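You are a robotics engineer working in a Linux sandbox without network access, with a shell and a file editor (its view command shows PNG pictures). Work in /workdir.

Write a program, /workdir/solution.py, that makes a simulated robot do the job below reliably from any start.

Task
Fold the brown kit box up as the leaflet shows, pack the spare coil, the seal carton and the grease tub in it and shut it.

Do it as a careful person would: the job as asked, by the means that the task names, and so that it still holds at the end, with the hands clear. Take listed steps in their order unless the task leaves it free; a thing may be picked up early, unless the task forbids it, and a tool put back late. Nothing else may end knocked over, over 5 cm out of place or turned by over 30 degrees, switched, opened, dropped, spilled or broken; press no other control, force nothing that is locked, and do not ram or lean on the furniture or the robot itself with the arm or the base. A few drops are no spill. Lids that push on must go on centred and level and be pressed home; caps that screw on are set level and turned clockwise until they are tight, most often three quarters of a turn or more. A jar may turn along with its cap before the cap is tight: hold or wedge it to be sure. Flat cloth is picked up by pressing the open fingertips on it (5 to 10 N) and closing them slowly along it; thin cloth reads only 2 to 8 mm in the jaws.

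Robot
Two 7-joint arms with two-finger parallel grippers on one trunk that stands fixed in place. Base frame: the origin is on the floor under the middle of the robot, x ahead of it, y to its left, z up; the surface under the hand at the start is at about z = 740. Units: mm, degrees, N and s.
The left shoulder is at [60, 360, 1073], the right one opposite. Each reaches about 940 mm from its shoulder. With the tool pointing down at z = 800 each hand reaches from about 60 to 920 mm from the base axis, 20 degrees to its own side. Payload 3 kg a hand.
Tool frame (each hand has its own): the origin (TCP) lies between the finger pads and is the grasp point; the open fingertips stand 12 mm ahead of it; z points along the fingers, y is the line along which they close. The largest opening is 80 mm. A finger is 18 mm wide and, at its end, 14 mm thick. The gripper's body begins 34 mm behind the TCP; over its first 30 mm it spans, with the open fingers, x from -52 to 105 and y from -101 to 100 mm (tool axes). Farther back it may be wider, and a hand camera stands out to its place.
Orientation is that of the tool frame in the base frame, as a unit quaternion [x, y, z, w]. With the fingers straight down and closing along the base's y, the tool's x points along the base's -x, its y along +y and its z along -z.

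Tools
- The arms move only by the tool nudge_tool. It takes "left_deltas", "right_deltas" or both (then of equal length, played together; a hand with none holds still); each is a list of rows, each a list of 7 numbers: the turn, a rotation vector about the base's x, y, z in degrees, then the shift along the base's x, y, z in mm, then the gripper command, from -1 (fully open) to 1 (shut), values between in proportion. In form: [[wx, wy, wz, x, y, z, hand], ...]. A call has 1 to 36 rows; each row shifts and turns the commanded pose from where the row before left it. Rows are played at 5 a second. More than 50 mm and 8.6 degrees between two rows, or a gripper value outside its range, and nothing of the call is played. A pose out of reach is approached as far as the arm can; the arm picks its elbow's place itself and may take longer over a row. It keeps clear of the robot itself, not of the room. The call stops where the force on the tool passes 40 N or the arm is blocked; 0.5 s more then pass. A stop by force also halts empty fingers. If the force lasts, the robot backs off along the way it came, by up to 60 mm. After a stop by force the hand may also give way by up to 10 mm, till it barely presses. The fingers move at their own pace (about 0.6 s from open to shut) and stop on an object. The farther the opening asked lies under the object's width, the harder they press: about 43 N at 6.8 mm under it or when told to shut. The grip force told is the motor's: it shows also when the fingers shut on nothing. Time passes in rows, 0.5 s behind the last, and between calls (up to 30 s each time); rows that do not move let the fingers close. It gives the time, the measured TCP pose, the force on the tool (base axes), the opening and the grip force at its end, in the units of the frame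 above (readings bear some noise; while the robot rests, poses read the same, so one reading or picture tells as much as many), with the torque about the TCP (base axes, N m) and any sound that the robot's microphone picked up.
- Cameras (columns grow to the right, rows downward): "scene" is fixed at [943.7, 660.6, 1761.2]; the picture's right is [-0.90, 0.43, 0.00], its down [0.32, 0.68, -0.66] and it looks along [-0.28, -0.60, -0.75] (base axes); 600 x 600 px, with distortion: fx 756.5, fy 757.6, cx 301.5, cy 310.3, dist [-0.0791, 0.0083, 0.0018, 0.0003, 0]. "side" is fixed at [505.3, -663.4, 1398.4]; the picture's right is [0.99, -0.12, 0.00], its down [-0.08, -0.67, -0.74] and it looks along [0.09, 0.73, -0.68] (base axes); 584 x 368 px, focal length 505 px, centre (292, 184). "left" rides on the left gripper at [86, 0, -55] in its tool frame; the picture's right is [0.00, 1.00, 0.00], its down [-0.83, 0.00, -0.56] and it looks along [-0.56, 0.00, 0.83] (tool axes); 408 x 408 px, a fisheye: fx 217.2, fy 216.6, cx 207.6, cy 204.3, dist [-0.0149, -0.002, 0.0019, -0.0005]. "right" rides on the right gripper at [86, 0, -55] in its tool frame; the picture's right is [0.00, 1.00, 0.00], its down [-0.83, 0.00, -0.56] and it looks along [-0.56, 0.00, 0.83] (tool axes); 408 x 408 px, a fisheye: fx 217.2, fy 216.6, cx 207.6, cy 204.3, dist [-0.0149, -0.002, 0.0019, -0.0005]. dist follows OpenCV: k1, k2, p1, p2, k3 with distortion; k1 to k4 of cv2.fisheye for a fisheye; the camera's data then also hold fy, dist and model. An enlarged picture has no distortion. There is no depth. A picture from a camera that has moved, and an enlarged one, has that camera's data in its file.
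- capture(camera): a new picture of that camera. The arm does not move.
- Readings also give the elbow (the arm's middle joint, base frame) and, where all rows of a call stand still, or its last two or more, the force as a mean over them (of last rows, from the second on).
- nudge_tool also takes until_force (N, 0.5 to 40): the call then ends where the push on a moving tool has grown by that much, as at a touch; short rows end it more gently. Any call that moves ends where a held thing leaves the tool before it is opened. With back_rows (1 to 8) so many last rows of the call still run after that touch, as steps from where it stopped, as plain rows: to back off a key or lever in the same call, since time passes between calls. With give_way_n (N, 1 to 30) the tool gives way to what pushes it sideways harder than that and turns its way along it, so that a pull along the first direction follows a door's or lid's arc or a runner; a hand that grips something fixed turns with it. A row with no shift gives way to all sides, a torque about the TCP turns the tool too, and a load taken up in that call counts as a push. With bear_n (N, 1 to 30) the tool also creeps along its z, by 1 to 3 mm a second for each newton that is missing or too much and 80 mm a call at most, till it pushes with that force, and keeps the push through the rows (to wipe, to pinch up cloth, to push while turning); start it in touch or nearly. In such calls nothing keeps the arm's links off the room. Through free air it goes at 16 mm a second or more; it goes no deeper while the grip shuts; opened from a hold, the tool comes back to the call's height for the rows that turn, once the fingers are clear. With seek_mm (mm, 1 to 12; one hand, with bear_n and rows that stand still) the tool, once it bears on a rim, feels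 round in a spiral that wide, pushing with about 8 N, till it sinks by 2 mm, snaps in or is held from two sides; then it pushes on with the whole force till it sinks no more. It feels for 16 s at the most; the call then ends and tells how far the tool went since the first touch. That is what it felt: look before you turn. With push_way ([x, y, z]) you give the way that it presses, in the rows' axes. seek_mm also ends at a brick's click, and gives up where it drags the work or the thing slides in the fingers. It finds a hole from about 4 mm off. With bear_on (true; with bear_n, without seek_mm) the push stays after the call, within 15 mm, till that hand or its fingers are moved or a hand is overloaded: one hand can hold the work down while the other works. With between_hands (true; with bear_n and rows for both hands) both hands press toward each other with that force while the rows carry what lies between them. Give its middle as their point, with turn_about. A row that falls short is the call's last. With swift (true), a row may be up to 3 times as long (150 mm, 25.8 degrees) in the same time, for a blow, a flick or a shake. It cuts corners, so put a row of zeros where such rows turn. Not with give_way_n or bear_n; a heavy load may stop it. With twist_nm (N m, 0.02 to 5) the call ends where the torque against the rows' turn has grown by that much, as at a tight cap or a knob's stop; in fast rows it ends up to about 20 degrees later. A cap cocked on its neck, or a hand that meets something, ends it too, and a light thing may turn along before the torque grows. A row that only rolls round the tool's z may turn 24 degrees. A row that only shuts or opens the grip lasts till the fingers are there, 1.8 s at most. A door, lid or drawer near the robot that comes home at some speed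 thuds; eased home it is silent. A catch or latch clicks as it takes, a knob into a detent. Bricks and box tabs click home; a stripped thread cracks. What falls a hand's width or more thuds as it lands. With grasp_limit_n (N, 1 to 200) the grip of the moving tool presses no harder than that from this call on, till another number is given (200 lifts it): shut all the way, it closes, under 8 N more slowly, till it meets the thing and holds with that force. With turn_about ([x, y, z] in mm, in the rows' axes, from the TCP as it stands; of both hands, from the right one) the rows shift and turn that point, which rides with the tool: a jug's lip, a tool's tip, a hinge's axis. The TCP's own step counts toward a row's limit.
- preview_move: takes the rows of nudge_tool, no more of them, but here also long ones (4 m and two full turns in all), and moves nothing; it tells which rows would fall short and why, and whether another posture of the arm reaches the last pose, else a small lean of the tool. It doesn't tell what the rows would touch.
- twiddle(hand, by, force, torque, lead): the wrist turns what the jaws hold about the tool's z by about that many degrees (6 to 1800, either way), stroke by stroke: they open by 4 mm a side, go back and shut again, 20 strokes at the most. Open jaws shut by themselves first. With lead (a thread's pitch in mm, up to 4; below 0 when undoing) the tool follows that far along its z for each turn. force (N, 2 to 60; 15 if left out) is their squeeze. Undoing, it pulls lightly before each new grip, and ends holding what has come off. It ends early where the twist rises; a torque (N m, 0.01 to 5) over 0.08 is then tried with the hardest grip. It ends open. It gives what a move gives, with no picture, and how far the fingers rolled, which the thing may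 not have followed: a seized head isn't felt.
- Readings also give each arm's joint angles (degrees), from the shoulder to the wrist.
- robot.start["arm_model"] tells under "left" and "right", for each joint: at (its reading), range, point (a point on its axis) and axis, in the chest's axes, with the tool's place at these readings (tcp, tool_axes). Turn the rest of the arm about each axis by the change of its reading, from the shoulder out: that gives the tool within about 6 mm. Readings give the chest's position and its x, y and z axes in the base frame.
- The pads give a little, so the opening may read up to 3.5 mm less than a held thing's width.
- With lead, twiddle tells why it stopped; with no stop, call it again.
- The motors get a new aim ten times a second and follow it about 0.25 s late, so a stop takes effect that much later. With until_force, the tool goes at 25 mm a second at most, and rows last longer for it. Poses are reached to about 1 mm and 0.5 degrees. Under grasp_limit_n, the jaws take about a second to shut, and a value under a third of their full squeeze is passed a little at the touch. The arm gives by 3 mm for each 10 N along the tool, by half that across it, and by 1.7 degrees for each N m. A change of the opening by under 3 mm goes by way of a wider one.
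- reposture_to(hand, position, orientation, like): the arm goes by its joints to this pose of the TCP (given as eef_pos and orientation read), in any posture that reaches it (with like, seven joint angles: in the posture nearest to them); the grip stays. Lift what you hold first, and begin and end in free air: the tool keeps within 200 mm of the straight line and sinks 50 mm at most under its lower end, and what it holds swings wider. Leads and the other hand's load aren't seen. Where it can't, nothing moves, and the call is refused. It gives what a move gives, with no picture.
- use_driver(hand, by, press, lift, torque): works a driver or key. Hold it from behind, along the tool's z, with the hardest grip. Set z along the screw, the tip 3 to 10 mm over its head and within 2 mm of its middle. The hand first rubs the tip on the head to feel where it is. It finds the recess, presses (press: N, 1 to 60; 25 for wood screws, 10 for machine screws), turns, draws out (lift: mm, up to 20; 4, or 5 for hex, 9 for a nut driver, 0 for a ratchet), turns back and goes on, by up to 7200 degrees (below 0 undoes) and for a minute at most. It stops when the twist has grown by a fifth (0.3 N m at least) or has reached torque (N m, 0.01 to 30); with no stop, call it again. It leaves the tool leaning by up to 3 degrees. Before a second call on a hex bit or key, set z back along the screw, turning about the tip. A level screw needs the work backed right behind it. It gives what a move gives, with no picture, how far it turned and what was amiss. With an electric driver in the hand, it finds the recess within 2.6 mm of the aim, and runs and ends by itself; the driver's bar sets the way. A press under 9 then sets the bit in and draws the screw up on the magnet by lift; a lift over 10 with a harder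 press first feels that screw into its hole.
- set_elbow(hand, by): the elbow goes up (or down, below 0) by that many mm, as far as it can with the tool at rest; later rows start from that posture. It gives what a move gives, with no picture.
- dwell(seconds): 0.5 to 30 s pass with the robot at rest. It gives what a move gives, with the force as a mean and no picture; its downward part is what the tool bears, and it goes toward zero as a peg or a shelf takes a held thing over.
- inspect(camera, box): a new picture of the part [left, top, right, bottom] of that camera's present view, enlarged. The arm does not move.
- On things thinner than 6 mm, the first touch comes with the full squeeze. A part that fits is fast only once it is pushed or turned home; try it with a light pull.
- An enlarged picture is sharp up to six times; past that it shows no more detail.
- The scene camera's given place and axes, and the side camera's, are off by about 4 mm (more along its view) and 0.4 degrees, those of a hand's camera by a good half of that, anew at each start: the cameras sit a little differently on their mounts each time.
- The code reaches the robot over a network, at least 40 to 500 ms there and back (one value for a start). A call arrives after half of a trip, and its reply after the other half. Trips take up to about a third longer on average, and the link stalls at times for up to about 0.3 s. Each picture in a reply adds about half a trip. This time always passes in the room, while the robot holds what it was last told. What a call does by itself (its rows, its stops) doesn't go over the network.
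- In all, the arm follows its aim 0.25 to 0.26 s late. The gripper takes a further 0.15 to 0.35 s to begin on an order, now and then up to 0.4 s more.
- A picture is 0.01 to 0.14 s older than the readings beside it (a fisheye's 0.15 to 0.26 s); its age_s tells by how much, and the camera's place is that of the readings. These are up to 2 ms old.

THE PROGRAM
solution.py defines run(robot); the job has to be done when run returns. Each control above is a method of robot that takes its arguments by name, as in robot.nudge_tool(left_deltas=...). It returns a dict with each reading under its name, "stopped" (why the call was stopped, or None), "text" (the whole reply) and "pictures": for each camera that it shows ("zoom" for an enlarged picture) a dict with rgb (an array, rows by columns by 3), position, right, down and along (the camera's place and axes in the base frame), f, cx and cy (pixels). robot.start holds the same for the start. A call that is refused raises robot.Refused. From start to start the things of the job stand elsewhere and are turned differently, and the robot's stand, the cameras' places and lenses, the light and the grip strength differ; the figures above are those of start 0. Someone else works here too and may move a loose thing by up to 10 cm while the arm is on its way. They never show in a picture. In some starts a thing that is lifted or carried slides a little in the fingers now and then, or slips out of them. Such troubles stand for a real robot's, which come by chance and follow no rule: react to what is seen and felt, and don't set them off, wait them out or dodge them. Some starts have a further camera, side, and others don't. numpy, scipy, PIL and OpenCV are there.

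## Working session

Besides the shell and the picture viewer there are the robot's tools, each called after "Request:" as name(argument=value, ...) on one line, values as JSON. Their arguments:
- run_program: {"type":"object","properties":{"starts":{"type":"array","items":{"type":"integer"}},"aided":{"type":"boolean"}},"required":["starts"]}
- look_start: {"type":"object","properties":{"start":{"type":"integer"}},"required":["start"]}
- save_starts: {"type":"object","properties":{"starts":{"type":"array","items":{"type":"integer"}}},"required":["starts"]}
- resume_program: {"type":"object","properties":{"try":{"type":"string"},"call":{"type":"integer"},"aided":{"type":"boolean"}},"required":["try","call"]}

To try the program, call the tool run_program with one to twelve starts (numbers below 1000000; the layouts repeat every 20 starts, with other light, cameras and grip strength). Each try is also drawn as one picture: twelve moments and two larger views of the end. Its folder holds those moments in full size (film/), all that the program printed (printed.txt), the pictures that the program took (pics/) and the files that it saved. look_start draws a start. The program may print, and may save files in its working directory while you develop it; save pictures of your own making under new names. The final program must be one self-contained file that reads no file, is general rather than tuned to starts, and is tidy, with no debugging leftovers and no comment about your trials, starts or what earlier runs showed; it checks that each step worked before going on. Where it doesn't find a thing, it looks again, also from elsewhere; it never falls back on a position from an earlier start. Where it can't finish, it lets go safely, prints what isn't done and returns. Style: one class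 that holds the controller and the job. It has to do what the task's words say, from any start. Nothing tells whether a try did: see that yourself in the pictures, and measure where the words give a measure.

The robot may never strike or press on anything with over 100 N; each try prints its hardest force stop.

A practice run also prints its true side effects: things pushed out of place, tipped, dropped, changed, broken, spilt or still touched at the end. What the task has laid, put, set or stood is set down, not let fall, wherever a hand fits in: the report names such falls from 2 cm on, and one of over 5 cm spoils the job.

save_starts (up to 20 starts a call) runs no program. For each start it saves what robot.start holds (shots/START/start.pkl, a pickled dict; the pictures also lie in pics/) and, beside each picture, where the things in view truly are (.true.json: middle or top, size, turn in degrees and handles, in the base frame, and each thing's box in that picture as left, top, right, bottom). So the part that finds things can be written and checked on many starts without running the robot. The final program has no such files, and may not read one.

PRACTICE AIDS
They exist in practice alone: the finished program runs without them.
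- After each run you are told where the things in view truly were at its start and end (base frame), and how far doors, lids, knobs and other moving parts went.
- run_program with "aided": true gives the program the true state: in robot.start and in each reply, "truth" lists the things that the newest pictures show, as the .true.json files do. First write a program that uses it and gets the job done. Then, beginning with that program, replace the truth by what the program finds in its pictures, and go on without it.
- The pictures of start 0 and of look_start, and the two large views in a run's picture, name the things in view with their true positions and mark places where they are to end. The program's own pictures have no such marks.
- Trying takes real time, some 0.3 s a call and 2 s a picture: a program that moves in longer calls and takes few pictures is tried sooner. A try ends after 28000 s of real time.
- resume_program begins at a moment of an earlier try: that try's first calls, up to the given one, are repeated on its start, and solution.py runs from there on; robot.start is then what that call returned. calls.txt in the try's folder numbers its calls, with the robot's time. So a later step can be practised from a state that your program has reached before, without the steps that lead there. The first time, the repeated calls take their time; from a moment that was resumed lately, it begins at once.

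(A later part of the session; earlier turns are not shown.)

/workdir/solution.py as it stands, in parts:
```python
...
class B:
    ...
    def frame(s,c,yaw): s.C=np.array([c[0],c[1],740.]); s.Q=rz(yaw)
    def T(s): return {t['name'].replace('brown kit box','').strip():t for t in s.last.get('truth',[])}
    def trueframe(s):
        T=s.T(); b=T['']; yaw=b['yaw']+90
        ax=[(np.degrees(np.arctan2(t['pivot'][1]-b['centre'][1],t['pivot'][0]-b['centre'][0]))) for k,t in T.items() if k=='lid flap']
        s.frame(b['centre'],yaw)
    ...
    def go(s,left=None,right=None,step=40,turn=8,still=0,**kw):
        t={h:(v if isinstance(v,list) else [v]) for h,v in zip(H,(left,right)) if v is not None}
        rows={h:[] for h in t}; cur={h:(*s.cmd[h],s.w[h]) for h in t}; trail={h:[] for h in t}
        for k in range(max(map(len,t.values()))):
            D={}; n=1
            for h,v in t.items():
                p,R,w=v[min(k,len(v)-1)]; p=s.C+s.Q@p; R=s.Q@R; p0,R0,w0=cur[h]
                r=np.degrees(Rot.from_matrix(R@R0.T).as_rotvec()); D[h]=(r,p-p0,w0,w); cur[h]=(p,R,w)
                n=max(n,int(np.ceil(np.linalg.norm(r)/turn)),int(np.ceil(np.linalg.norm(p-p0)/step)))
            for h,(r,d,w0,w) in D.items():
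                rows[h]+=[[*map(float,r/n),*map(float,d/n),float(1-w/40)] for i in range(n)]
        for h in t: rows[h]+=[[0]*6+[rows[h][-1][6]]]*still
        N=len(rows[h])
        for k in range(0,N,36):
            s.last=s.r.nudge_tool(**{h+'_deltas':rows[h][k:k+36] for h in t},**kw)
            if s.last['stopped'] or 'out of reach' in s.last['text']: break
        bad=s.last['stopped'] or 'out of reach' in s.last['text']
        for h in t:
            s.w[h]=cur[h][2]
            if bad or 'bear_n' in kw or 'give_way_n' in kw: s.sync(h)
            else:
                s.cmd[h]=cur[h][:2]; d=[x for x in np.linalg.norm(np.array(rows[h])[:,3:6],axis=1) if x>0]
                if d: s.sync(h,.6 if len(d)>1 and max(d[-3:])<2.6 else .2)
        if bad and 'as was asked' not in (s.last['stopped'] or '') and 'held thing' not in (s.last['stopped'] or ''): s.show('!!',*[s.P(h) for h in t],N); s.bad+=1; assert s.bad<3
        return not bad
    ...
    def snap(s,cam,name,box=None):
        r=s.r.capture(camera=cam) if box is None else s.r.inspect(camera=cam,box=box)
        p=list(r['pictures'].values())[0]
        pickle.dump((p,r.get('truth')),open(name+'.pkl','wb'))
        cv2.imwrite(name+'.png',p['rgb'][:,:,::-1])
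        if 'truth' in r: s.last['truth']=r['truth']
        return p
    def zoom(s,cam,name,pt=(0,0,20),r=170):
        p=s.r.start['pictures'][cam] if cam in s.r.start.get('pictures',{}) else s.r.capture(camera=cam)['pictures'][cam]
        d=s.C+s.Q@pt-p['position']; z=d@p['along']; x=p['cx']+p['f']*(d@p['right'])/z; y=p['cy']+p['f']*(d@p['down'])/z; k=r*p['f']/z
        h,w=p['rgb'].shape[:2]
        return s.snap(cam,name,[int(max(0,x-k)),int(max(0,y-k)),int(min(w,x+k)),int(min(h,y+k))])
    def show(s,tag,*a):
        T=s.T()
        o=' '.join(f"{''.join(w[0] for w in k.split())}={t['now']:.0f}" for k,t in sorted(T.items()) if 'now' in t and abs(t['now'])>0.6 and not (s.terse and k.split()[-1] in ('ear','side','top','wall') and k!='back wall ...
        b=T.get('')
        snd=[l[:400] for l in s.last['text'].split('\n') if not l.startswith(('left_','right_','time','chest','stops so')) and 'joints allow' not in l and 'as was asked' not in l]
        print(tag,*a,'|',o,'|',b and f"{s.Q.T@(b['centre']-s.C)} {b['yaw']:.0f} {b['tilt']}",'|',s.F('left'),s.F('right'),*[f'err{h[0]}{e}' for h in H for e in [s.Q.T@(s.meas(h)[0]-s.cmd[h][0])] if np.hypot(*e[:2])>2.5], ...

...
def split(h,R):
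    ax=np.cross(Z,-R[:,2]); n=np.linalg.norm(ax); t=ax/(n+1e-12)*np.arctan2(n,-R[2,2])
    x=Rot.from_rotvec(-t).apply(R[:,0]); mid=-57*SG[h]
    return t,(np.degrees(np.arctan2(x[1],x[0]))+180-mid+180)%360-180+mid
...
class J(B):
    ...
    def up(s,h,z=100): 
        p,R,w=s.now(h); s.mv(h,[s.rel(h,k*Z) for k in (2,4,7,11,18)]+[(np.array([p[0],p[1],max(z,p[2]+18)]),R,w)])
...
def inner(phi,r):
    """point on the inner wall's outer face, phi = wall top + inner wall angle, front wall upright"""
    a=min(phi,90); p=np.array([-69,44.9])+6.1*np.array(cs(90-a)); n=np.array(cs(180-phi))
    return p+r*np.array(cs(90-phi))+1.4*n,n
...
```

```bash
mkdir -p /workdir/src && cd /workdir/src && cat > a_head.py <<'E'
"""Folds the kit box as its leaflet shows, packs the coil, the carton and the tub, and shuts it.

Hand poses are (position, rotation, opening) in the box frame: its origin lies on the table under
the middle of the box's floor, u points to the lid, v to the left and z up. Units: mm, degrees, N.
"""
import cv2
import numpy as np
from scipy.spatial.transform import Rotation

TABLE_Z = 740.0
HANDS = ('left', 'right')
SIDE = {'left': 1, 'right': -1}
OTHER = {'left': 'right', 'right': 'left'}
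U, V, Z = np.eye(3)
DOWN = np.diag([-1.0, 1.0, -1.0])
TIP = (0, 0, 12)            # middle of the fingertips, in the tool frame
HALF = 1.4                  # half the thickness of the card
CARD, TUB, COIL, CARTON = 'box', 'grease tub', 'spare coil', 'seal carton'
SIZE = {TUB: (44, 44, 27), COIL: (44, 36, 28), CARTON: (60, 40, 26)}
PLACE = {TUB: (32, -32), COIL: (32, 36), CARTON: (-22, 0)}


def cos(angle):
    return np.cos(np.radians(angle))


def sin(angle):
    return np.sin(np.radians(angle))


def wrap(angle, period=360):
    return (angle + period / 2) % period - period / 2


def turn(axis, angle):
    return Rotation.from_rotvec(np.radians(angle) * np.asarray(axis, float)).as_matrix()


def level(angle):
    """Unit vector in the table's plane."""
    return cos(angle) * U + sin(angle) * V


def steep(angle):
    """Unit vector that rises by this angle from u."""
    return cos(angle) * U + sin(angle) * Z


def posture(camera, lean=0, way=0):
    """Fingers down, the camera toward one direction and the hand leaning toward another."""
    return turn(np.cross(Z, level(way)), lean) @ turn(Z, camera + 180) @ DOWN


def pose(point, rotation, opening=0, on=TIP):
    """The pose that puts the tool's point `on` at `point`."""
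    return np.asarray(point, float) - rotation @ np.asarray(on, float), rotation, opening


def foremost(rotation, way, width=13):
    """The point of the fingertips that lies farthest along a direction."""
    x, y, _ = np.clip(6 * rotation.T @ way, -1, 1)
    return 9 * x, width * y, 12


def standing(point, rotation, opening=0):
    """The pose whose lowest fingertip corner is at the height of `point`."""
    rise = 9 * abs(rotation[2, 0]) + (opening / 2 + 13) * abs(rotation[2, 1])
    return pose(point + rise * Z, rotation, opening)


def reared(hand_pose, angle):
    """A pose carried along with the tray as it tips up about the crease of the back wall."""
    position, rotation, opening = hand_pose
    hinge, tip = 69 * U + HALF * Z, turn(V, angle)
    return hinge + tip @ (position - hinge), tip @ rotation, opening

E
cat > b_motion.py <<'E'

class KitBoxJob:
    """The controller and the job. A blocked move raises InterruptedError; giving up, RuntimeError."""

    def __init__(self, robot):
        self.robot = robot
        self.reading = robot.start
        self.clicks = 0
        self.aim = {}
        self.opening = {hand: 80 for hand in HANDS}
        self.set_frame((500, 0), 0)
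        self.fold = dict.fromkeys(PANELS, 0.0)
        self.unsure = set()
        self.tray_reared = False
        self.limits = {}
        self.things = {}
        self.packed = []
        for hand in HANDS:
            self.take_aim(hand)

    # ---------------------------------------------------------------- moving the hands

    def set_frame(self, middle, yaw):
        self.origin = np.array([middle[0], middle[1], TABLE_Z])
        self.yaw = wrap(yaw)
        self.axes = turn(Z, yaw)

    def local(self, hand_pose):
        """A pose in the base frame, told in the box frame."""
        position, rotation, opening = hand_pose
        return self.axes.T @ (position - self.origin), self.axes.T @ rotation, opening

    def measured(self, hand):
        return (np.array(self.reading[hand + '_eef_pos']),
                Rotation.from_quat(self.reading[hand + '_orientation']).as_matrix())

    def where(self, hand, on=TIP):
        position, rotation, _ = self.local((*self.measured(hand), 0))
        return position + rotation @ np.asarray(on, float)

    def force(self, hand):
        return self.axes.T @ self.reading[hand + '_force']

    def width(self, hand):
        return self.reading[hand + '_gripper_width']

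    def shifted(self, hand, shift=(0, 0, 0), opening=None):
        position, rotation, was = self.local((*self.aim[hand], self.opening[hand]))
        return position + shift, rotation, was if opening is None else opening

    def take_aim(self, hand, trust=1.0):
        """Draws the remembered aim toward the measured pose, allowing for the arm's give."""
        position, rotation = self.measured(hand)
        load = rotation.T @ self.reading[hand + '_force']
        loaded = np.linalg.norm(load) > 2.5
        if trust == 1:
            self.aim[hand] = position - loaded * rotation @ (load * [.15, .15, .3]), rotation
        elif not loaded:
            old_position, old_rotation = self.aim[hand]
            twist = Rotation.from_matrix(rotation @ old_rotation.T).as_rotvec()
            self.aim[hand] = (old_position + trust * (position - old_position),
                              Rotation.from_rotvec(trust * twist).as_matrix() @ old_rotation)

    def move(self, goals, step=40, swing=8, still=0, **options):
        """Leads each hand through its poses. False tells that a touch ended the move early."""
        goals = {hand: goal if isinstance(goal, list) else [goal] for hand, goal in goals.items()}
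        rows = {hand: [] for hand in goals}
        aim = dict(self.aim)
        for k in range(max(map(len, goals.values()))):
            legs, count = {}, 1
            for hand, poses in goals.items():
                position, rotation, self.opening[hand] = poses[min(k, len(poses) - 1)]
                position, rotation = self.origin + self.axes @ position, self.axes @ rotation
                twist = np.degrees(Rotation.from_matrix(rotation @ aim[hand][1].T).as_rotvec())
                shift = position - aim[hand][0]
                legs[hand], aim[hand] = np.r_[twist, shift], (position, rotation)
                count = max(count, int(np.ceil(max(np.linalg.norm(twist) / swing,
                                                   np.linalg.norm(shift) / step))))
            for hand, leg in legs.items():
                rows[hand] += [[*(leg / count).tolist(), float(1 - self.opening[hand] / 40)]] * count
        for own in rows.values():
            own += [[0] * 6 + own[-1][6:]] * still
        for first in range(0, len(own), 36):
            self.reading = self.robot.nudge_tool(
                **{hand + '_deltas': rows[hand][first:first + 36] for hand in goals}, **options)
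            text, stop = self.reading['text'], self.reading['stopped'] or ''
            self.clicks += sum(line.count('click') for line in text.splitlines() if 'heard' in line)
            if stop or 'out of reach' in text:
                for hand in goals:
                    self.take_aim(hand)
                if 'as was asked' in stop or 'held thing' in stop:
                    return False
                raise InterruptedError(stop or 'out of reach')
        for hand in goals:
            self.aim[hand] = aim[hand]
            lengths = [length for length in np.linalg.norm(np.array(rows[hand])[:, 3:6], axis=1) if length]
            if lengths:
                self.take_aim(hand, .6 if len(lengths) > 1 and max(lengths[-3:]) < 2.6 else .2)
        return True

    def go(self, hand, poses, **options):
        return self.move({hand: poses}, **options)

    def grip(self, hand, opening, still=4, **options):
        return self.go(hand, self.shifted(hand, opening=opening), still=still, **options)

    def wait(self, seconds):
        self.reading = self.robot.dwell(seconds=seconds)

    def wrist(self, hand, rotation):
        """Splits a rotation into a lean and a yaw that lies within the wrist's range."""
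        rotation = self.axes @ rotation
        axis = np.cross(Z, -rotation[:, 2])
        size = np.linalg.norm(axis)
        lean = axis / (size + 1e-12) * np.arctan2(size, -rotation[2, 2])
        x, y, _ = Rotation.from_rotvec(-lean).apply(rotation[:, 0])
        middle = -57 * SIDE[hand]
        return lean, middle + wrap(np.degrees(np.arctan2(y, x)) + 180 - middle)

    def route(self, hand, goal, height):
        """Poses that lead up to a height, across, and down to the goal."""
        start = self.shifted(hand)
        (lean0, yaw0), (lean1, yaw1) = self.wrist(hand, start[1]), self.wrist(hand, goal[1])
        first, last = (np.r_[end[0][:2], max(height, end[0][2])] for end in (start, goal))
        poses = [(first, *start[1:])] if start[0][2] < height - 1 else []
        count = 1 + int(max(abs(yaw1 - yaw0) / 7.5, np.linalg.norm(last - first) / 42,
                            np.degrees(np.linalg.norm(lean1 - lean0)) / 3))
        for k in np.linspace(0, 1, count + 1)[1:]:
            lean = Rotation.from_rotvec(lean0 + k * (lean1 - lean0)).as_matrix()
            rotation = self.axes.T @ lean @ turn(Z, yaw0 + k * (yaw1 - yaw0)) @ DOWN
            poses.append((first + k * (last - first), rotation, goal[2]))
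        return poses + [goal]

    def travel(self, goals, height=110, **options):
        routes = {hand: self.route(hand, goal, height) for hand, goal in goals.items()}
        return self.move(routes, step=45, swing=8.5, **options)

    def rise(self, hand, height=100):
        """Lifts a hand straight up, gently at first."""
        rest = max(18, height - self.shifted(hand)[0][2])
        self.go(hand, [self.shifted(hand, k * Z) for k in (2, 4, 7, 11, 18, rest)])

    def park(self, *hands):
        self.travel({hand: self.local(pose((450, 330 * SIDE[hand], TABLE_Z + 210),
                                           posture(90 * SIDE[hand]), 80)) for hand in hands}, 190)

    def creep(self, hand, way, force, most, gain=.16):
        """Pushes in small steps till the force is there; tells whether it came."""
        self.grip(hand, None, 1)
        while most > 0:
            felt = -self.force(hand) @ way
            if felt > .88 * force:
                return True
            step = np.clip((force - felt) * gain, .3, 2)
            self.go(hand, self.shifted(hand, step * way), step=.55, still=2)
            most -= step
        return False

    def hold_down(self, hand, spot, rotation, opening, force=25, height=110):
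        """Sets the fingertips on the card and leaves them pressing there."""
        self.travel({hand: standing(np.r_[spot, 9], rotation, opening)}, height)
        self.go(hand, self.shifted(hand, -12 * Z), step=2, until_force=3)
        for _ in range(4):
            self.grip(hand, None, 1)
            missing = force - self.force(hand)[2]
            if missing < 2:
                break
            self.go(hand, self.shifted(hand, -.33 * missing * Z), step=3)
        if self.force(hand)[2] < force / 2 or self.where(hand)[2] > 14:
            raise InterruptedError('the hand does not rest on the card')

    def pinch(self, hand, least, most, force=200):
        """Shuts the fingers on something of a known thickness."""
        self.grip(hand, 0, 5, grasp_limit_n=force)
        for _ in range(10):
            if self.width(hand) < most:
                break
            self.grip(hand, 0, 10)
        if not least < self.width(hand) < most:
            raise InterruptedError('the fingers do not hold what they should')

    def withdraw(self):
        """Lets go and lifts whichever hand is low, the less loaded one first."""
        for hand in sorted(HANDS, key=lambda hand: self.force(hand)[2]):
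            if self.where(hand)[2] < 95:
                if self.opening[hand] == 0 and self.width(hand) > 1.5:
                    self.grip(hand, min(80, self.width(hand) + 16))
                self.rise(hand, 110)

E
cat > c_vision.py <<'E'
    # ---------------------------------------------------------------- seeing

    def lookout(self, hand):
        side = SIDE[hand]
        return pose((40, 170 * side, 200), posture(90 * side, 10, 90 * side), 80)

    def look(self, *hands):
        """Finds the box and its folds again from the lookouts of these hands."""
        hands = hands or HANDS
        self.travel({hand: self.lookout(hand) for hand in hands}, 170, still=2)
        self.fit_box([self.picture(hand) for hand in hands])

    def picture(self, hand):
        return self.robot.capture(camera=hand)['pictures'][hand]

    def expect(self, panel, angle):
        """Notes where a panel should have come to rest, for the next look to check."""
        self.fold[panel] = angle
        self.unsure.add(panel)

    def survey(self):
        self.travel({hand: self.local(pose((480, 200 * SIDE[hand], TABLE_Z + 290), posture(90 * SIDE[hand]), 80))
                     for hand in HANDS}, 290, still=2)
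        self.fit_table([self.picture(hand) for hand in HANDS])

    def calibrate(self):
        pictures = []
        for u, camera in ((-10, 180), (130, 20)):
            self.travel({hand: pose((u, 170 * SIDE[hand], 200), posture(camera * SIDE[hand]), 80)
                         for hand in HANDS}, 170, still=2)
            pictures += [self.picture(hand) for hand in HANDS]
        self.fit_mounts(pictures)

E
cat > d_job.py <<'E'
    # ---------------------------------------------------------------- the job, step by step

    def insist(self, what, done, step, tries=4):
        """Repeats a step till a fresh look shows that it has worked."""
        for _ in range(tries):
            if done():
                return
            try:
                step()
            except InterruptedError:
                pass
            self.withdraw()
            self.look()
        if not done():
            raise RuntimeError('could not ' + what)

    def workplace(self, from_edge):
        """Where the box's floor is to lie: so far from the table's near edge, but not at the trunk."""
        return np.array([max(385, self.limits['near'] + from_edge), 0])

    def lies_at(self, place):
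        return (abs(self.origin[:2] - place) < (10, 18)).all() and abs(self.yaw) < 5

    def drag_blank(self):
        """One stroke that slides the blank toward its workplace and then turns it there."""
        shift = np.r_[self.workplace(140) + (50, 0), TABLE_Z] - self.origin - 50 * self.axes[:, 0]
        twist = np.clip(-1.4 * self.yaw, -100, 100)
        self.park('left')
        self.hold_down('right', (50, 0), posture(225 - twist / 2 - self.yaw), 78, 10)
        position, rotation, opening = self.shifted('right', 1.08 * self.axes.T @ shift)
        self.go('right', [(position, rotation, opening), (position, turn(Z, twist) @ rotation, opening)],
                step=8, swing=2)
        self.set_frame(self.origin + shift + 50 * (self.axes[:, 0] - level(self.yaw + .6 * twist)),
                       self.yaw + .6 * twist)

    def lift_edge(self, hand, hinge, way, length, angle, rotation, hold, force):
        """Presses a finger against the edge of a flat panel and takes the edge up by friction."""
        out = level(way)
        face = foremost(rotation, -out)

        def beside(gap, height):
            return pose(hinge + (length + gap) * out + height * Z, rotation, 0, face)

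        def edge(at):
            return (length * cos(at) + HALF * sin(at)) * out + length * sin(at) * Z

        self.travel({hand: beside(6, 14)})
        self.go(hand, beside(4, 6), step=2)
        self.go(hand, beside(4, -1.5), step=1.5, until_force=2)
        hold()
        if not self.creep(hand, -out, force, 12):
            raise InterruptedError('the finger misses the edge')
        marks = [0, *range(6, angle - 1, 8), angle]
        for start, end in zip(marks, marks[1:]):
            ease = out * np.clip((self.force(hand) @ out - force) * .12, -.6, .6)
            self.go(hand, [self.shifted(hand, edge(at) - edge(start) + ease)
                           for at in np.linspace(start, end, 4)[1:]], step=5, still=2)
            force *= .9
        self.go(hand, self.shifted(hand, (length * (1 - cos(angle)) + 9) * out), step=5)

    def overfold(self, hand, hinge, way, length, angle, rotation):
        """Pushes a raised panel upright and far beyond, as it springs back by some two fifths."""
        out = level(way)
        face = foremost(rotation, -out)

        def at(reach, height):
            return pose(hinge + reach * out + height * Z, rotation, 0, face)

        def behind(fold):
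            return at((length - 9) * cos(fold) + HALF * sin(fold),
                      HALF + (length - 9) * sin(fold) - HALF * cos(fold))

        self.travel({hand: at(length + 10, 8)})
        self.go(hand, [at(HALF + length * cos(fold), max(4, length * sin(fold) - 9))
                       for fold in range(25, 91, 5)], step=4)
        self.go(hand, [behind(fold) for fold in np.linspace(95, angle, 14)], step=4, still=2)
        self.wait(5)
        self.go(hand, [behind(fold) for fold in np.linspace(angle - 5, 70, 9)] + [at(28, length - 7)], step=8)

    def crease(self, hand, panel, hinge, way, length, goal, least, lifter, pusher, hold, force=14):
        """Folds a short panel up so that it rests near the goal angle."""
        hinge, pushes = np.r_[hinge, 0], [goal / .55]

        def step():
            if self.fold[panel] < 12:
                self.lift_edge(hand, hinge, way, length, 50, lifter, hold, force)
                self.expect(panel, 22)
            else:
                hold()
            self.look(hand)
            if self.fold[panel] < 12:
                return
            if self.fold[panel] > 50:
                pushes.append(pushes[-1] + 1.5 * (goal - self.fold[panel]))
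            self.expect(panel, goal)
            self.overfold(hand, hinge, way, length, min(pushes[-1], 172), pusher)

        self.insist('fold the ' + panel, lambda: self.fold[panel] > least, step)

    def fold_side(self, hand):
        side = SIDE[hand]
        self.crease(hand, hand + ' side', (0, 81.5 * side), 90 * side, 43.5, 89, 78,
                    posture(180), posture(90 * side, 8, 90 * side),
                    lambda: self.hold_down(OTHER[hand], (0, -45 * side), posture(-90 * side, 10, -90 * side), 50))

    def fold_ear(self, hand, end):
        """Swings an ear in across the floor. The finger rises as it goes, to keep the ear off the floor."""
        side, sign = SIDE[hand], {'front': -1, 'back': 1}[end]
        panel, rotation = f'{hand} {end} ear', posture(90 - 90 * sign)

        def behind(fold):
            along = sign * cos(fold) * U - side * sin(fold) * V
            normal = sign * sin(fold) * U + side * cos(fold) * V
            hinge = np.array([66 * sign, 82.7 * side, np.interp(fold, (55, 90), (26, 31))])
            corner = np.array(foremost(rotation, -normal))
            return pose(hinge + 32 * along + HALF * normal, rotation, 0, corner)

        def step():
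            if end == 'front':
                self.hold_down(OTHER[hand], (160, 0), posture(0, 10, 0), 78, 20)
            else:
                self.hold_down(OTHER[hand], (-115, 0), posture(180), 78, 20)
            self.look(hand)
            self.travel({hand: behind(-50)})
            self.expect(panel, 40)
            self.go(hand, [behind(fold) for fold in range(-40, 71, 10)], step=7)
            if self.go(hand, [behind(fold) for fold in range(75, 151, 5)], step=4, until_force=8):
                self.wait(3)
                self.expect(panel, 87)
                self.go(hand, [behind(fold) for fold in range(140, 60, -10)], step=7)
            else:
                self.go(hand, behind(40), step=7)

        self.insist('fold the ' + panel, lambda: self.fold[panel] > 70, step)

    def raise_front(self):
        """Breaks the crease of the front wall, so that the wall's far edge stays off the table."""
        hinge, length, rotation = np.array([-69, 42, 0]), 94, posture(90)
        face = foremost(rotation, U)

        def hold():
            self.hold_down('right', (15, -42), posture(-90, 10, -90), 50)

        def at(reach, height):
            return pose(hinge - reach * U + height * Z, rotation, 0, face)

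        if self.fold['front wall'] < 5:
            self.lift_edge('left', hinge, 180, length, 38, rotation, hold, 7)
        else:
            hold()
        self.expect('front wall', 18)
        self.travel({'left': at(length + 8, 10)}, 40)
        self.go('left', at(length + 4, 1.5), step=1.5)
        self.creep('left', U, 5, 14, .25)
        self.go('left', [at(length * cos(fold) - 1, max(1.5, length * sin(fold) - 16))
                         for fold in range(15, 61, 5)], step=3, still=2)
        self.go('left', self.shifted('left', -55 * U), step=6)

    def roll_front(self):
        """Stands the front wall up and rolls its inner half over the ears, between the open fingers."""
        def outside(reach, height):
            rotation = posture(90, 15, 180)
            return pose((-reach, 42, height), rotation, 34, foremost(rotation, U, 30))

        def rolling(fold):
            lean = min(15, (150 - fold) / 3)
            rotation, outer = posture(90, lean, 180), 13 * (fold < 90 - lean)
            crease = -69 * U + 44.9 * Z + 6.1 * steep(90 - min(fold, 80))
            point = crease + (25 - fold / 25 + outer) * steep(90 - fold) + HALF * steep(180 - fold)
            return pose(point + 42 * V, rotation, 34, foremost(rotation, U, 17 + outer))

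        self.hold_down('right', (160, -20), posture(0, 15, 0), 78)
        self.look('left')
        self.travel({'left': outside(178, 20)})
        for panel in ('front wall', 'wall top', 'inner wall'):
            self.expect(panel, 90)
        self.go('left', [outside(75.4 + 94 * cos(fold), max(20, 94 * sin(fold) - 16))
                         for fold in range(25, 76, 5)], step=6)
        self.go('left', [rolling(fold) for fold in range(0, 151, 10)], step=3, still=2)
        self.go('left', pose((-64, 42, 18), posture(90), 34), step=2, still=2)
        self.rise('right')
        self.park('right')
        self.go('left', pose((-64, 42, 10), posture(90), 34), step=1, still=2)
        self.grip('left', 20)
        self.pinch('left', 6, 10.5)
        self.grip('left', 0, 3, grasp_limit_n=20)
        self.clicks = 0
        for _ in range(5):
            self.go('left', self.shifted('left', -2.5 * Z), step=.5, still=2)
            if self.force('left')[2] > 26 or self.clicks > 1:
                break
        self.go('left', self.shifted('left', 2 * Z), step=.5, still=2, grasp_limit_n=9)
        rotation = posture(-90, 12, -90)
        self.travel({'right': standing(np.array([-65, -120, 70]), rotation)})
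        self.go('right', standing(np.array([-65, -58, 54]), rotation), step=8)
        self.creep('right', -Z, 30, 20, .3)
        self.rise('right')
        self.park('right')

    def wall_grip(self, opening, tilt, height=13):
        """The left hand astride the front wall of a tray that is reared by `tilt`."""
        return reared(pose((-66, 42, height), posture(90), opening), tilt)

    def seize_front_wall(self, tilt):
        self.park('right')
        self.travel({'left': self.wall_grip(44, tilt, 80)}, 190)
        self.go('left', self.wall_grip(44, tilt), step=8, still=1)
        self.pinch('left', 6, 11.5)

    def slide_tray(self, place):
        """Takes the tray that the left hand holds to a place, and sets it straight."""
        self.set_frame(place, 0)
        self.go('left', self.wall_grip(0, 0), step=8, swing=2, still=2)

    def fold_back_wall(self):
        """Tips the tray upright over the back wall. It then rests half reared, with the lid flat."""
        self.seize_front_wall(0)
        self.slide_tray(self.workplace(20))
        self.expect('back wall', 40)
        self.go('left', [self.wall_grip(0, tilt) for tilt in np.linspace(0, 88, 25)[1:]], still=2)
        self.wait(3)
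        self.go('left', [self.wall_grip(0, tilt) for tilt in range(84, 47, -4)], still=2)
        self.grip('left', 40)
        self.tray_reared = True
        self.go('left', self.wall_grip(40, 48, 75), step=10)
        self.rise('left', 210)

    def fold_wing(self, hand):
        side = SIDE[hand]
        self.crease(hand, hand + ' wing', (198, 77.5 * side), 90 * side, 34.5, WING, 87,
                    posture(0), posture(90 * side, 10, 90 * side),
                    lambda: self.hold_down(OTHER[hand], (200, -48 * side), posture(-90 * side, 15, -90 * side), 40))

    def fold_flap(self):
        self.crease('right', 'flap', (240.5, -48), 0, 34, FLAP, FLAP - 15, posture(-90), posture(-90, 8, -90),
                    lambda: self.hold_down('left', (178, 46), posture(90, 15, 90), 30, 28), 17)

    def lower_tray(self):
        """Sets the tray back on its floor, wholly on the table."""
        tilt = self.fold['back wall'] * self.tray_reared
        self.seize_front_wall(tilt)
        self.go('left', [self.wall_grip(0, at) for at in np.linspace(tilt, 0, 14)[1:]], still=2)
        self.tray_reared = False
        self.unsure.add('back wall')
        self.slide_tray(self.workplace(85))
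        self.grip('left', 34)

    def pick_up(self, hand, thing):
        """Grips a thing, the carton by its ends, and lifts it a little; tells where it stood."""
        middle, yaw = self.locate(hand, thing)
        camera = 180 + wrap(yaw + 90, 180 if thing == CARTON else 90) * (thing != TUB)

        def over(height, opening):
            return self.local(pose((*middle, TABLE_Z + height), posture(camera), opening))

        self.travel({hand: over(40, 80)})
        if not self.go(hand, over(8, 80), step=5, until_force=8):
            raise InterruptedError('a finger lands on the ' + thing)
        self.pinch(hand, SIZE[thing][1 - (thing == CARTON)] - 5, SIZE[thing][0] + 4, 20)
        self.rise(hand, 60)

    def set_down(self, hand, thing, route):
        """Carries a thing along poses that end just above its place, lowers it till it stands, lets go."""
        for goal in route:
            self.travel({hand: goal}, goal[0][2])
            if self.width(hand) < SIZE[thing][1] - 8:
                raise InterruptedError('the ' + thing + ' has slipped out')
        self.go(hand, self.shifted(hand, (30 - self.where(hand)[2]) * Z), step=8)
        self.go(hand, self.shifted(hand, -25 * Z), step=2, until_force=3)
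        self.grip(hand, min(80, self.width(hand) + 10))
        self.rise(hand, 110)

    def hand_for(self, thing):
        return 'left' if self.things[thing][1] > 0 else 'right'

    def room(self, spots):
        """How far these spots are from where the blank will sweep and the hands will work."""
        place = self.workplace(140)
        start, end = self.origin[:2] + 50 * self.axes[:2, 0], place + (50, 0)
        sweep = ([(start + k * (end - start), self.yaw) for k in np.linspace(0, 1, 12)]
                 + [(end, self.yaw * k) for k in np.linspace(0, 1, 30)])
        gaps = [abs(spots[:, 1] - place[1]) - 150]
        for middle, yaw in sweep:
            u, v = turn(Z, -yaw)[:2, :2] @ (spots - middle).T
            gaps.append(np.hypot(np.maximum(abs(u - 6) - 219, 0), np.maximum(abs(v) - 125, 0)))
        return np.min(gaps, axis=0)

    def in_the_way(self, thing):
        return self.room(self.things[thing][None])[0] < 45

    def move_aside(self, thing):
        hand, limits = self.hand_for(thing), self.limits
        spots = np.mgrid[limits['near'] + 40:limits['near'] + 400:10,
                         limits['right'] + 35:limits['left'] - 35:5].reshape(2, -1).T
        cost = np.linalg.norm(spots - self.things[thing], axis=1) + 20 * np.maximum(62 - self.room(spots), 0)
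        for other in SIZE.keys() - {thing}:
            cost += 20 * np.maximum(110 - np.linalg.norm(spots - self.things[other], axis=1), 0)
        spot = spots[cost.argmin()]
        self.park(OTHER[hand])
        self.pick_up(hand, thing)
        self.set_down(hand, thing, [self.local(pose((*spot, TABLE_Z + 48), posture(180)))])
        self.things[thing] = spot

    def pack(self, thing):
        hand = self.hand_for(thing)
        u, v = PLACE[thing]
        self.park(OTHER[hand])
        self.pick_up(hand, thing)
        beside = self.where(hand)[1]
        self.set_down(hand, thing, [pose((u, beside, 72), posture(180)), pose((u, v, 72), posture(180))])
        self.things[thing] = (self.origin + self.axes @ (u, v, 0))[:2]

    def is_packed(self, thing):
        u, v, _ = self.axes.T @ (np.r_[self.things[thing], 0] - self.origin)
        return abs(u) < 55 and abs(v) < 60

    def shut_lid(self):
        """The right hand swings the lid over; the left steadies the tray, then guides the flap in."""
        slant = posture(180, 35, 180)

        def on_lid(angle):
            wall = min(angle, 90)
            rotation = posture(0, np.interp(angle, (80, 130), (15, 40)), 0)
            root, normal = 69 * U + HALF * Z + 43.5 * steep(wall), steep(angle - 90)
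            nose = foremost(rotation, -normal, 0)
            if angle < 75:
                return pose(root + 129 * steep(angle) + HALF * normal + 20 * rotation[:, 2], rotation, 50, nose)
            reach = np.interp(angle, (75, 120, 150), (108, 90, 65))
            return pose(root + reach * steep(angle) + HALF * normal, rotation, 50, nose)

        def astride(height, opening):
            return pose((-28, 81.5, 25) + height * steep(125), slant, opening)

        def guide(u, z):
            return pose((u, 0, z), slant, 50, foremost(slant, U, 0))

        start = self.fold['back wall'] - 8
        position, rotation, opening = on_lid(start)
        self.travel({'left': astride(50, 30), 'right': (position + 25 * U, rotation, opening)}, 190)
        self.go('left', astride(0, 30), step=6, still=1)
        self.pinch('left', 1, 5)
        self.go('right', [on_lid(angle) for angle in np.linspace(start, 120, 30)], step=8, still=2)
        self.grip('left', 22)
        self.go('left', [astride(45, 22), guide(-90, 75), guide(-80, 40)], step=12)
        self.go('left', guide(-71.5, 38), step=2)
        self.go('right', [on_lid(angle) for angle in range(123, 157, 3)], step=4, still=2)
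        self.go('left', [guide(-85, 40), guide(-85, 72)], step=6)
        self.go('left', guide(-53, 72), step=2, still=1)
        for angle, u, z in ((160, -54, 66), (164, -55, 61), (168, -56, 59)):
            self.move({'left': guide(u, z), 'right': on_lid(angle)}, step=1.5, still=2)
        self.go('left', guide(-80, 62), step=3, still=1)
        for angle in (172, 175, 178, 180, 182, 184):
            self.go('right', on_lid(angle), step=1, still=2)
            if self.force('right')[2] > 15:
                break
        self.go('left', standing(np.array([-50, 0, 62]), slant, 50), step=6)
        self.creep('left', -Z, 20, 24, .3)
        self.wait(3)
        for panel in ('back wall', 'lid', 'flap'):
            self.expect(panel, 90)
        self.rise('right')
        self.rise('left')

    def fold_box(self):
        for hand in HANDS[::-1]:
            self.fold_side(hand)
        for hand in HANDS:
            for end in ('front', 'back'):
                self.fold_ear(hand, end)
        self.insist('raise the front wall', lambda: self.fold['front wall'] > 13, self.raise_front)
        self.insist('lock the front wall', lambda: self.clicks > 0 and self.fold['front wall'] > 80,
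                    self.roll_front, 1)
        self.insist('fold the back wall', lambda: self.fold['back wall'] > 25, self.fold_back_wall, 2)
        for hand in HANDS:
            self.fold_wing(hand)
        self.fold_flap()
        self.insist('set the tray down', lambda: not self.tray_reared and self.lies_at(self.workplace(85)),
                    self.lower_tray)

    def work(self):
        self.survey()
        for thing in SIZE:
            self.insist('clear the ' + thing + ' away', lambda: not self.in_the_way(thing),
                        lambda: self.move_aside(thing))
        self.look()
        self.insist('lay the blank straight', lambda: self.lies_at(self.workplace(140)), self.drag_blank, 12)
        self.calibrate()
        self.look()
        self.fold_box()
        for thing in SIZE:
            self.insist('pack the ' + thing, lambda: self.is_packed(thing), lambda: self.pack(thing))
        self.insist('shut the lid', lambda: self.fold['lid'] > 80, self.shut_lid, 1)

    def run(self):
        try:
            self.work()
        except (RuntimeError, InterruptedError, self.robot.Refused) as trouble:
            print('The job is not done:', trouble)
            self.withdraw()


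def run(robot):
    KitBoxJob(robot).run()
E
cat > a2_model.py <<'E'
WING, FLAP = 94, 92
PANELS = ['front wall', 'wall top', 'inner wall', 'back wall', 'lid', 'flap'] + [
    hand + part for hand in HANDS for part in (' side', ' front ear', ' back ear', ' wing')]

E
cat > ../dev/trace.py <<'E'


# ======================= dev harness
import os, sys, pickle, traceback, contextlib
np.set_printoptions(precision=1, suppress=True, linewidth=200)
START = int(os.getcwd().split('start')[-1]) if 'start' in os.getcwd() else 0
TN = {'lid flap': 'flap', 'left lid wing': 'left wing', 'right lid wing': 'right wing'}
def short(k): return ''.join(w[0] for w in k.split())
class Trace(KitBoxJob):
    def __init__(s, robot):
        s.T = {}; s.shown = {}; s.n = 0; s.fails = 0; s.tyaw = None
        super().__init__(robot); s.eat(robot.start)
    def eat(s, r):
        for t in r.get('truth', []) or []:
            k = t['name'].replace('brown kit box', '').strip(); s.T[TN.get(k, k)] = t
    def true_pose(s):
        b = s.T['']; yaw = b['yaw'] + 90
        if s.tyaw is None:
            k = [k for k in ('flap', 'lid', 'back wall') if k in s.T][0]; d = np.array(s.T[k]['centre']) - b['centre']; s.tyaw = np.degrees(np.arctan2(d[1], d[0]))
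        s.tyaw += wrap(yaw - s.tyaw, 180)
        return np.array(b['centre']) + level(s.tyaw) * 69 * (cos(b['tilt']) - 1), s.tyaw, b['tilt']
    def say(s, tag, force=False):
        ch = {k: t['now'] for k, t in s.T.items() if 'now' in t and abs(t['now'] - s.shown.get(k, 0)) > 2.5}
        if not (ch or force): return
        s.shown.update(ch); o = ''
        if '' in s.T:
            c, yaw, tilt = s.true_pose(); d = s.axes.T @ (c - s.origin); o = f'd{d[0]:.0f},{d[1]:.0f},{wrap(yaw - s.yaw):.0f}' + (f' t{tilt}' if tilt else '')
        F = ' '.join(h[0].upper() + ','.join(f'{x:.0f}' for x in s.force(h)) for h in HANDS if np.linalg.norm(s.force(h)) > 2.4)
        print(f"{s.reading['time_s']:.0f}", tag, '|', *[f'{short(k)}={v:.0f}' for k, v in sorted(ch.items())], '|', o, F, *[l for l in s.reading['text'].splitlines() if 'heard' in l], flush=True)
    def caller(s):
        f = sys._getframe(2)
        while f.f_code.co_name in ('go', 'grip', 'travel', 'move', 'rise', 'creep', 'pinch', 'park', 'wait'): f = f.f_back
        return f'{f.f_code.co_name}:{f.f_lineno}'
    def move(s, goals, **kw):
        try: ok = super().move(goals, **kw)
        except InterruptedError as e:
            s.eat(s.reading); s.say('!! ' + s.caller() + ' ' + str(e)[:70] + ' '.join(l[:140] for l in s.reading['text'].splitlines() if 'out of reach' in l) + str([s.where(h) for h in goals]), True); raise
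        s.eat(s.reading); s.say(s.caller(), 'heard' in s.reading['text'] or s.verbose); return ok
    verbose = False; most_fails = 3
    def insist(s, what, done, step, tries=4):
        n = [0]
        def st():
            if n[0] and 'straight' not in what:
                s.fails += 1
                if s.fails > s.most_fails: raise RuntimeError('too many')
            n[0] += 1; s.say('## ' + what + (' AGAIN' if n[0] > 1 else '') + ' el ' + ' '.join(f"{s.reading[h + '_elbow'][2]:.0f}" for h in HANDS), True)
            try: step()
            except InterruptedError as e: s.say('!! ' + str(e)[:60] + f" w={s.width('left')},{s.width('right')}", True); raise
        super().insist(what, done, st, tries)
    def picture(s, hand):
        p = super().picture(hand) if 0 else None
        r = s.robot.capture(camera=hand); s.eat(r); p = dict(r['pictures'][hand]); p['hand'] = hand; p['tool'] = s.measured(hand); return p
    def keep(s, kind, pics, **more):
        s.n += 1
        pickle.dump(dict(kind=kind, pics=pics, T=dict(s.T), pose=s.true_pose() if '' in s.T else None, origin=s.origin, yaw=s.yaw, fold=dict(s.fold), unsure=set(s.unsure), reared=s.tray_reared, things=dict(s.things), **more), open(f'v{s.n:03d}_{kind}.pkl', 'wb'))
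    def zoom(s, name, pt=(0, 0, 40), r=150, cam='scene'):
        p = s.robot.start['pictures'][cam]
        d = s.origin + s.axes @ pt - p['position']; z = d @ p['along']; x = p['cx'] + p['f'] * (d @ p['right']) / z; y = p['cy'] + p['f'] * (d @ p['down']) / z; k = r * p['f'] / z
        h, w = p['rgb'].shape[:2]; r = s.robot.inspect(camera=cam, box=[int(max(0, x - k)), int(max(0, y - k)), int(min(w, x + k)), int(min(h, y + k))])
        s.eat(r); cv2.imwrite(name + '.png', list(r['pictures'].values())[0]['rgb'][:, :, ::-1])
def launch(cls, robot):
    with open('log.txt', 'w') as f, contextlib.redirect_stdout(f):
        try:
            j = cls(robot); j.run(); j.shown = {}; j.say('END', True)
        except Exception: print(traceback.format_exc())
E
cat > ../dev/stub.py <<'E'
EDGES = [347, 250, 245, 248, 353, 262, 358, 253, 357, 310, 362, 352, 263, 398, 365, 300, 253, 305, 389, 345]
class Stub(Trace):
    def truth_in(s):
        s.eat(s.robot.capture(camera='scene'))
    def adopt(s):
        c, yaw, tilt = s.true_pose(); s.set_frame(c, yaw)
        for k in PANELS:
            if k in s.T: s.fold[k] = s.T[k]['now']
        for k in SIZE:
            if k in s.T: s.things[k] = np.array(s.T[k]['centre'][:2])
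        s.unsure = set()
    def fit_box(s, pics): s.truth_in(); s.keep('box', pics); s.adopt()
    def fit_mounts(s, pics): s.keep('mount', pics)
    def fit_table(s, pics):
        s.truth_in(); s.keep('table', pics); s.adopt(); s.limits = dict(near=EDGES[START % 20], right=-290, left=325)
    def locate(s, hand, thing):
        s.travel({hand: s.local(pose((*(s.things[thing] + (20, 0)), TABLE_Z + 130), posture(180), 80))}, 130, still=2)
        s.keep('thing', [s.picture(hand)], thing=thing); t = s.T[thing]
        return np.array(t['centre'][:2]), t['yaw'] + 90 * (t['size'][0] < t['size'][1])
E
cat > ../dev/build.sh <<'E'
#!/bin/bash
# usage: build.sh [dev files...] ; final program when none are given
cd /workdir; cat src/*.py > solution.py
[ $# -gt 0 ] && cat dev/trace.py "$@" >> solution.py
python3 -m py_compile solution.py
E
chmod +x ../dev/build.sh; mv a2_model.py a_model.py; ls
cat > ../dev/e.py <<'E'
FLAP = {0: 92, 4: 75, 14: 60, 19: 92}.get(START % 20, 92)
class E(Stub):
    def shut_lid(s):
        s.verbose = True; s.shown = {}
        try: super().shut_lid()
        finally: s.zoom('c1')
        s.wait(10); s.zoom('c2'); s.say('10 s', True); s.wait(30); s.zoom('c3'); s.say('40 s', True)
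def run(robot): launch(E, robot)
E
cd ..; dev/build.sh dev/stub.py dev/e.py; wc solution.py
```

```text
a_head.py
a_model.py
b_motion.py
c_vision.py
d_job.py
  797  4478 38335 solution.py
```

```bash
cd /workdir; python3 - <<'E'
import re
p='src/c_vision.py'; s=open(p).read()
s=s.replace("""        return pose((40, 170 * side, 200), posture(90 * side, 10, 90 * side), 80)
""","""        x, y, _ = self.origin + 40 * self.axes[:, 0]
        return self.local(pose((min(x, 620), y + 170 * side, TABLE_Z + 200), posture(90 * side, 10, 90 * side), 80))
""")
open(p,'w').write(s)
p='src/d_job.py'; s=open(p).read()
s=s.replace("max(20, 94 * sin(fold) - 16)","max(20, 94 * sin(fold) - 18)")
open(p,'w').write(s)
E
sed -i '/p = super().picture(hand) if 0/d' dev/trace.py; dev/build.sh dev/stub.py dev/e.py
```

```text
(no output)
```

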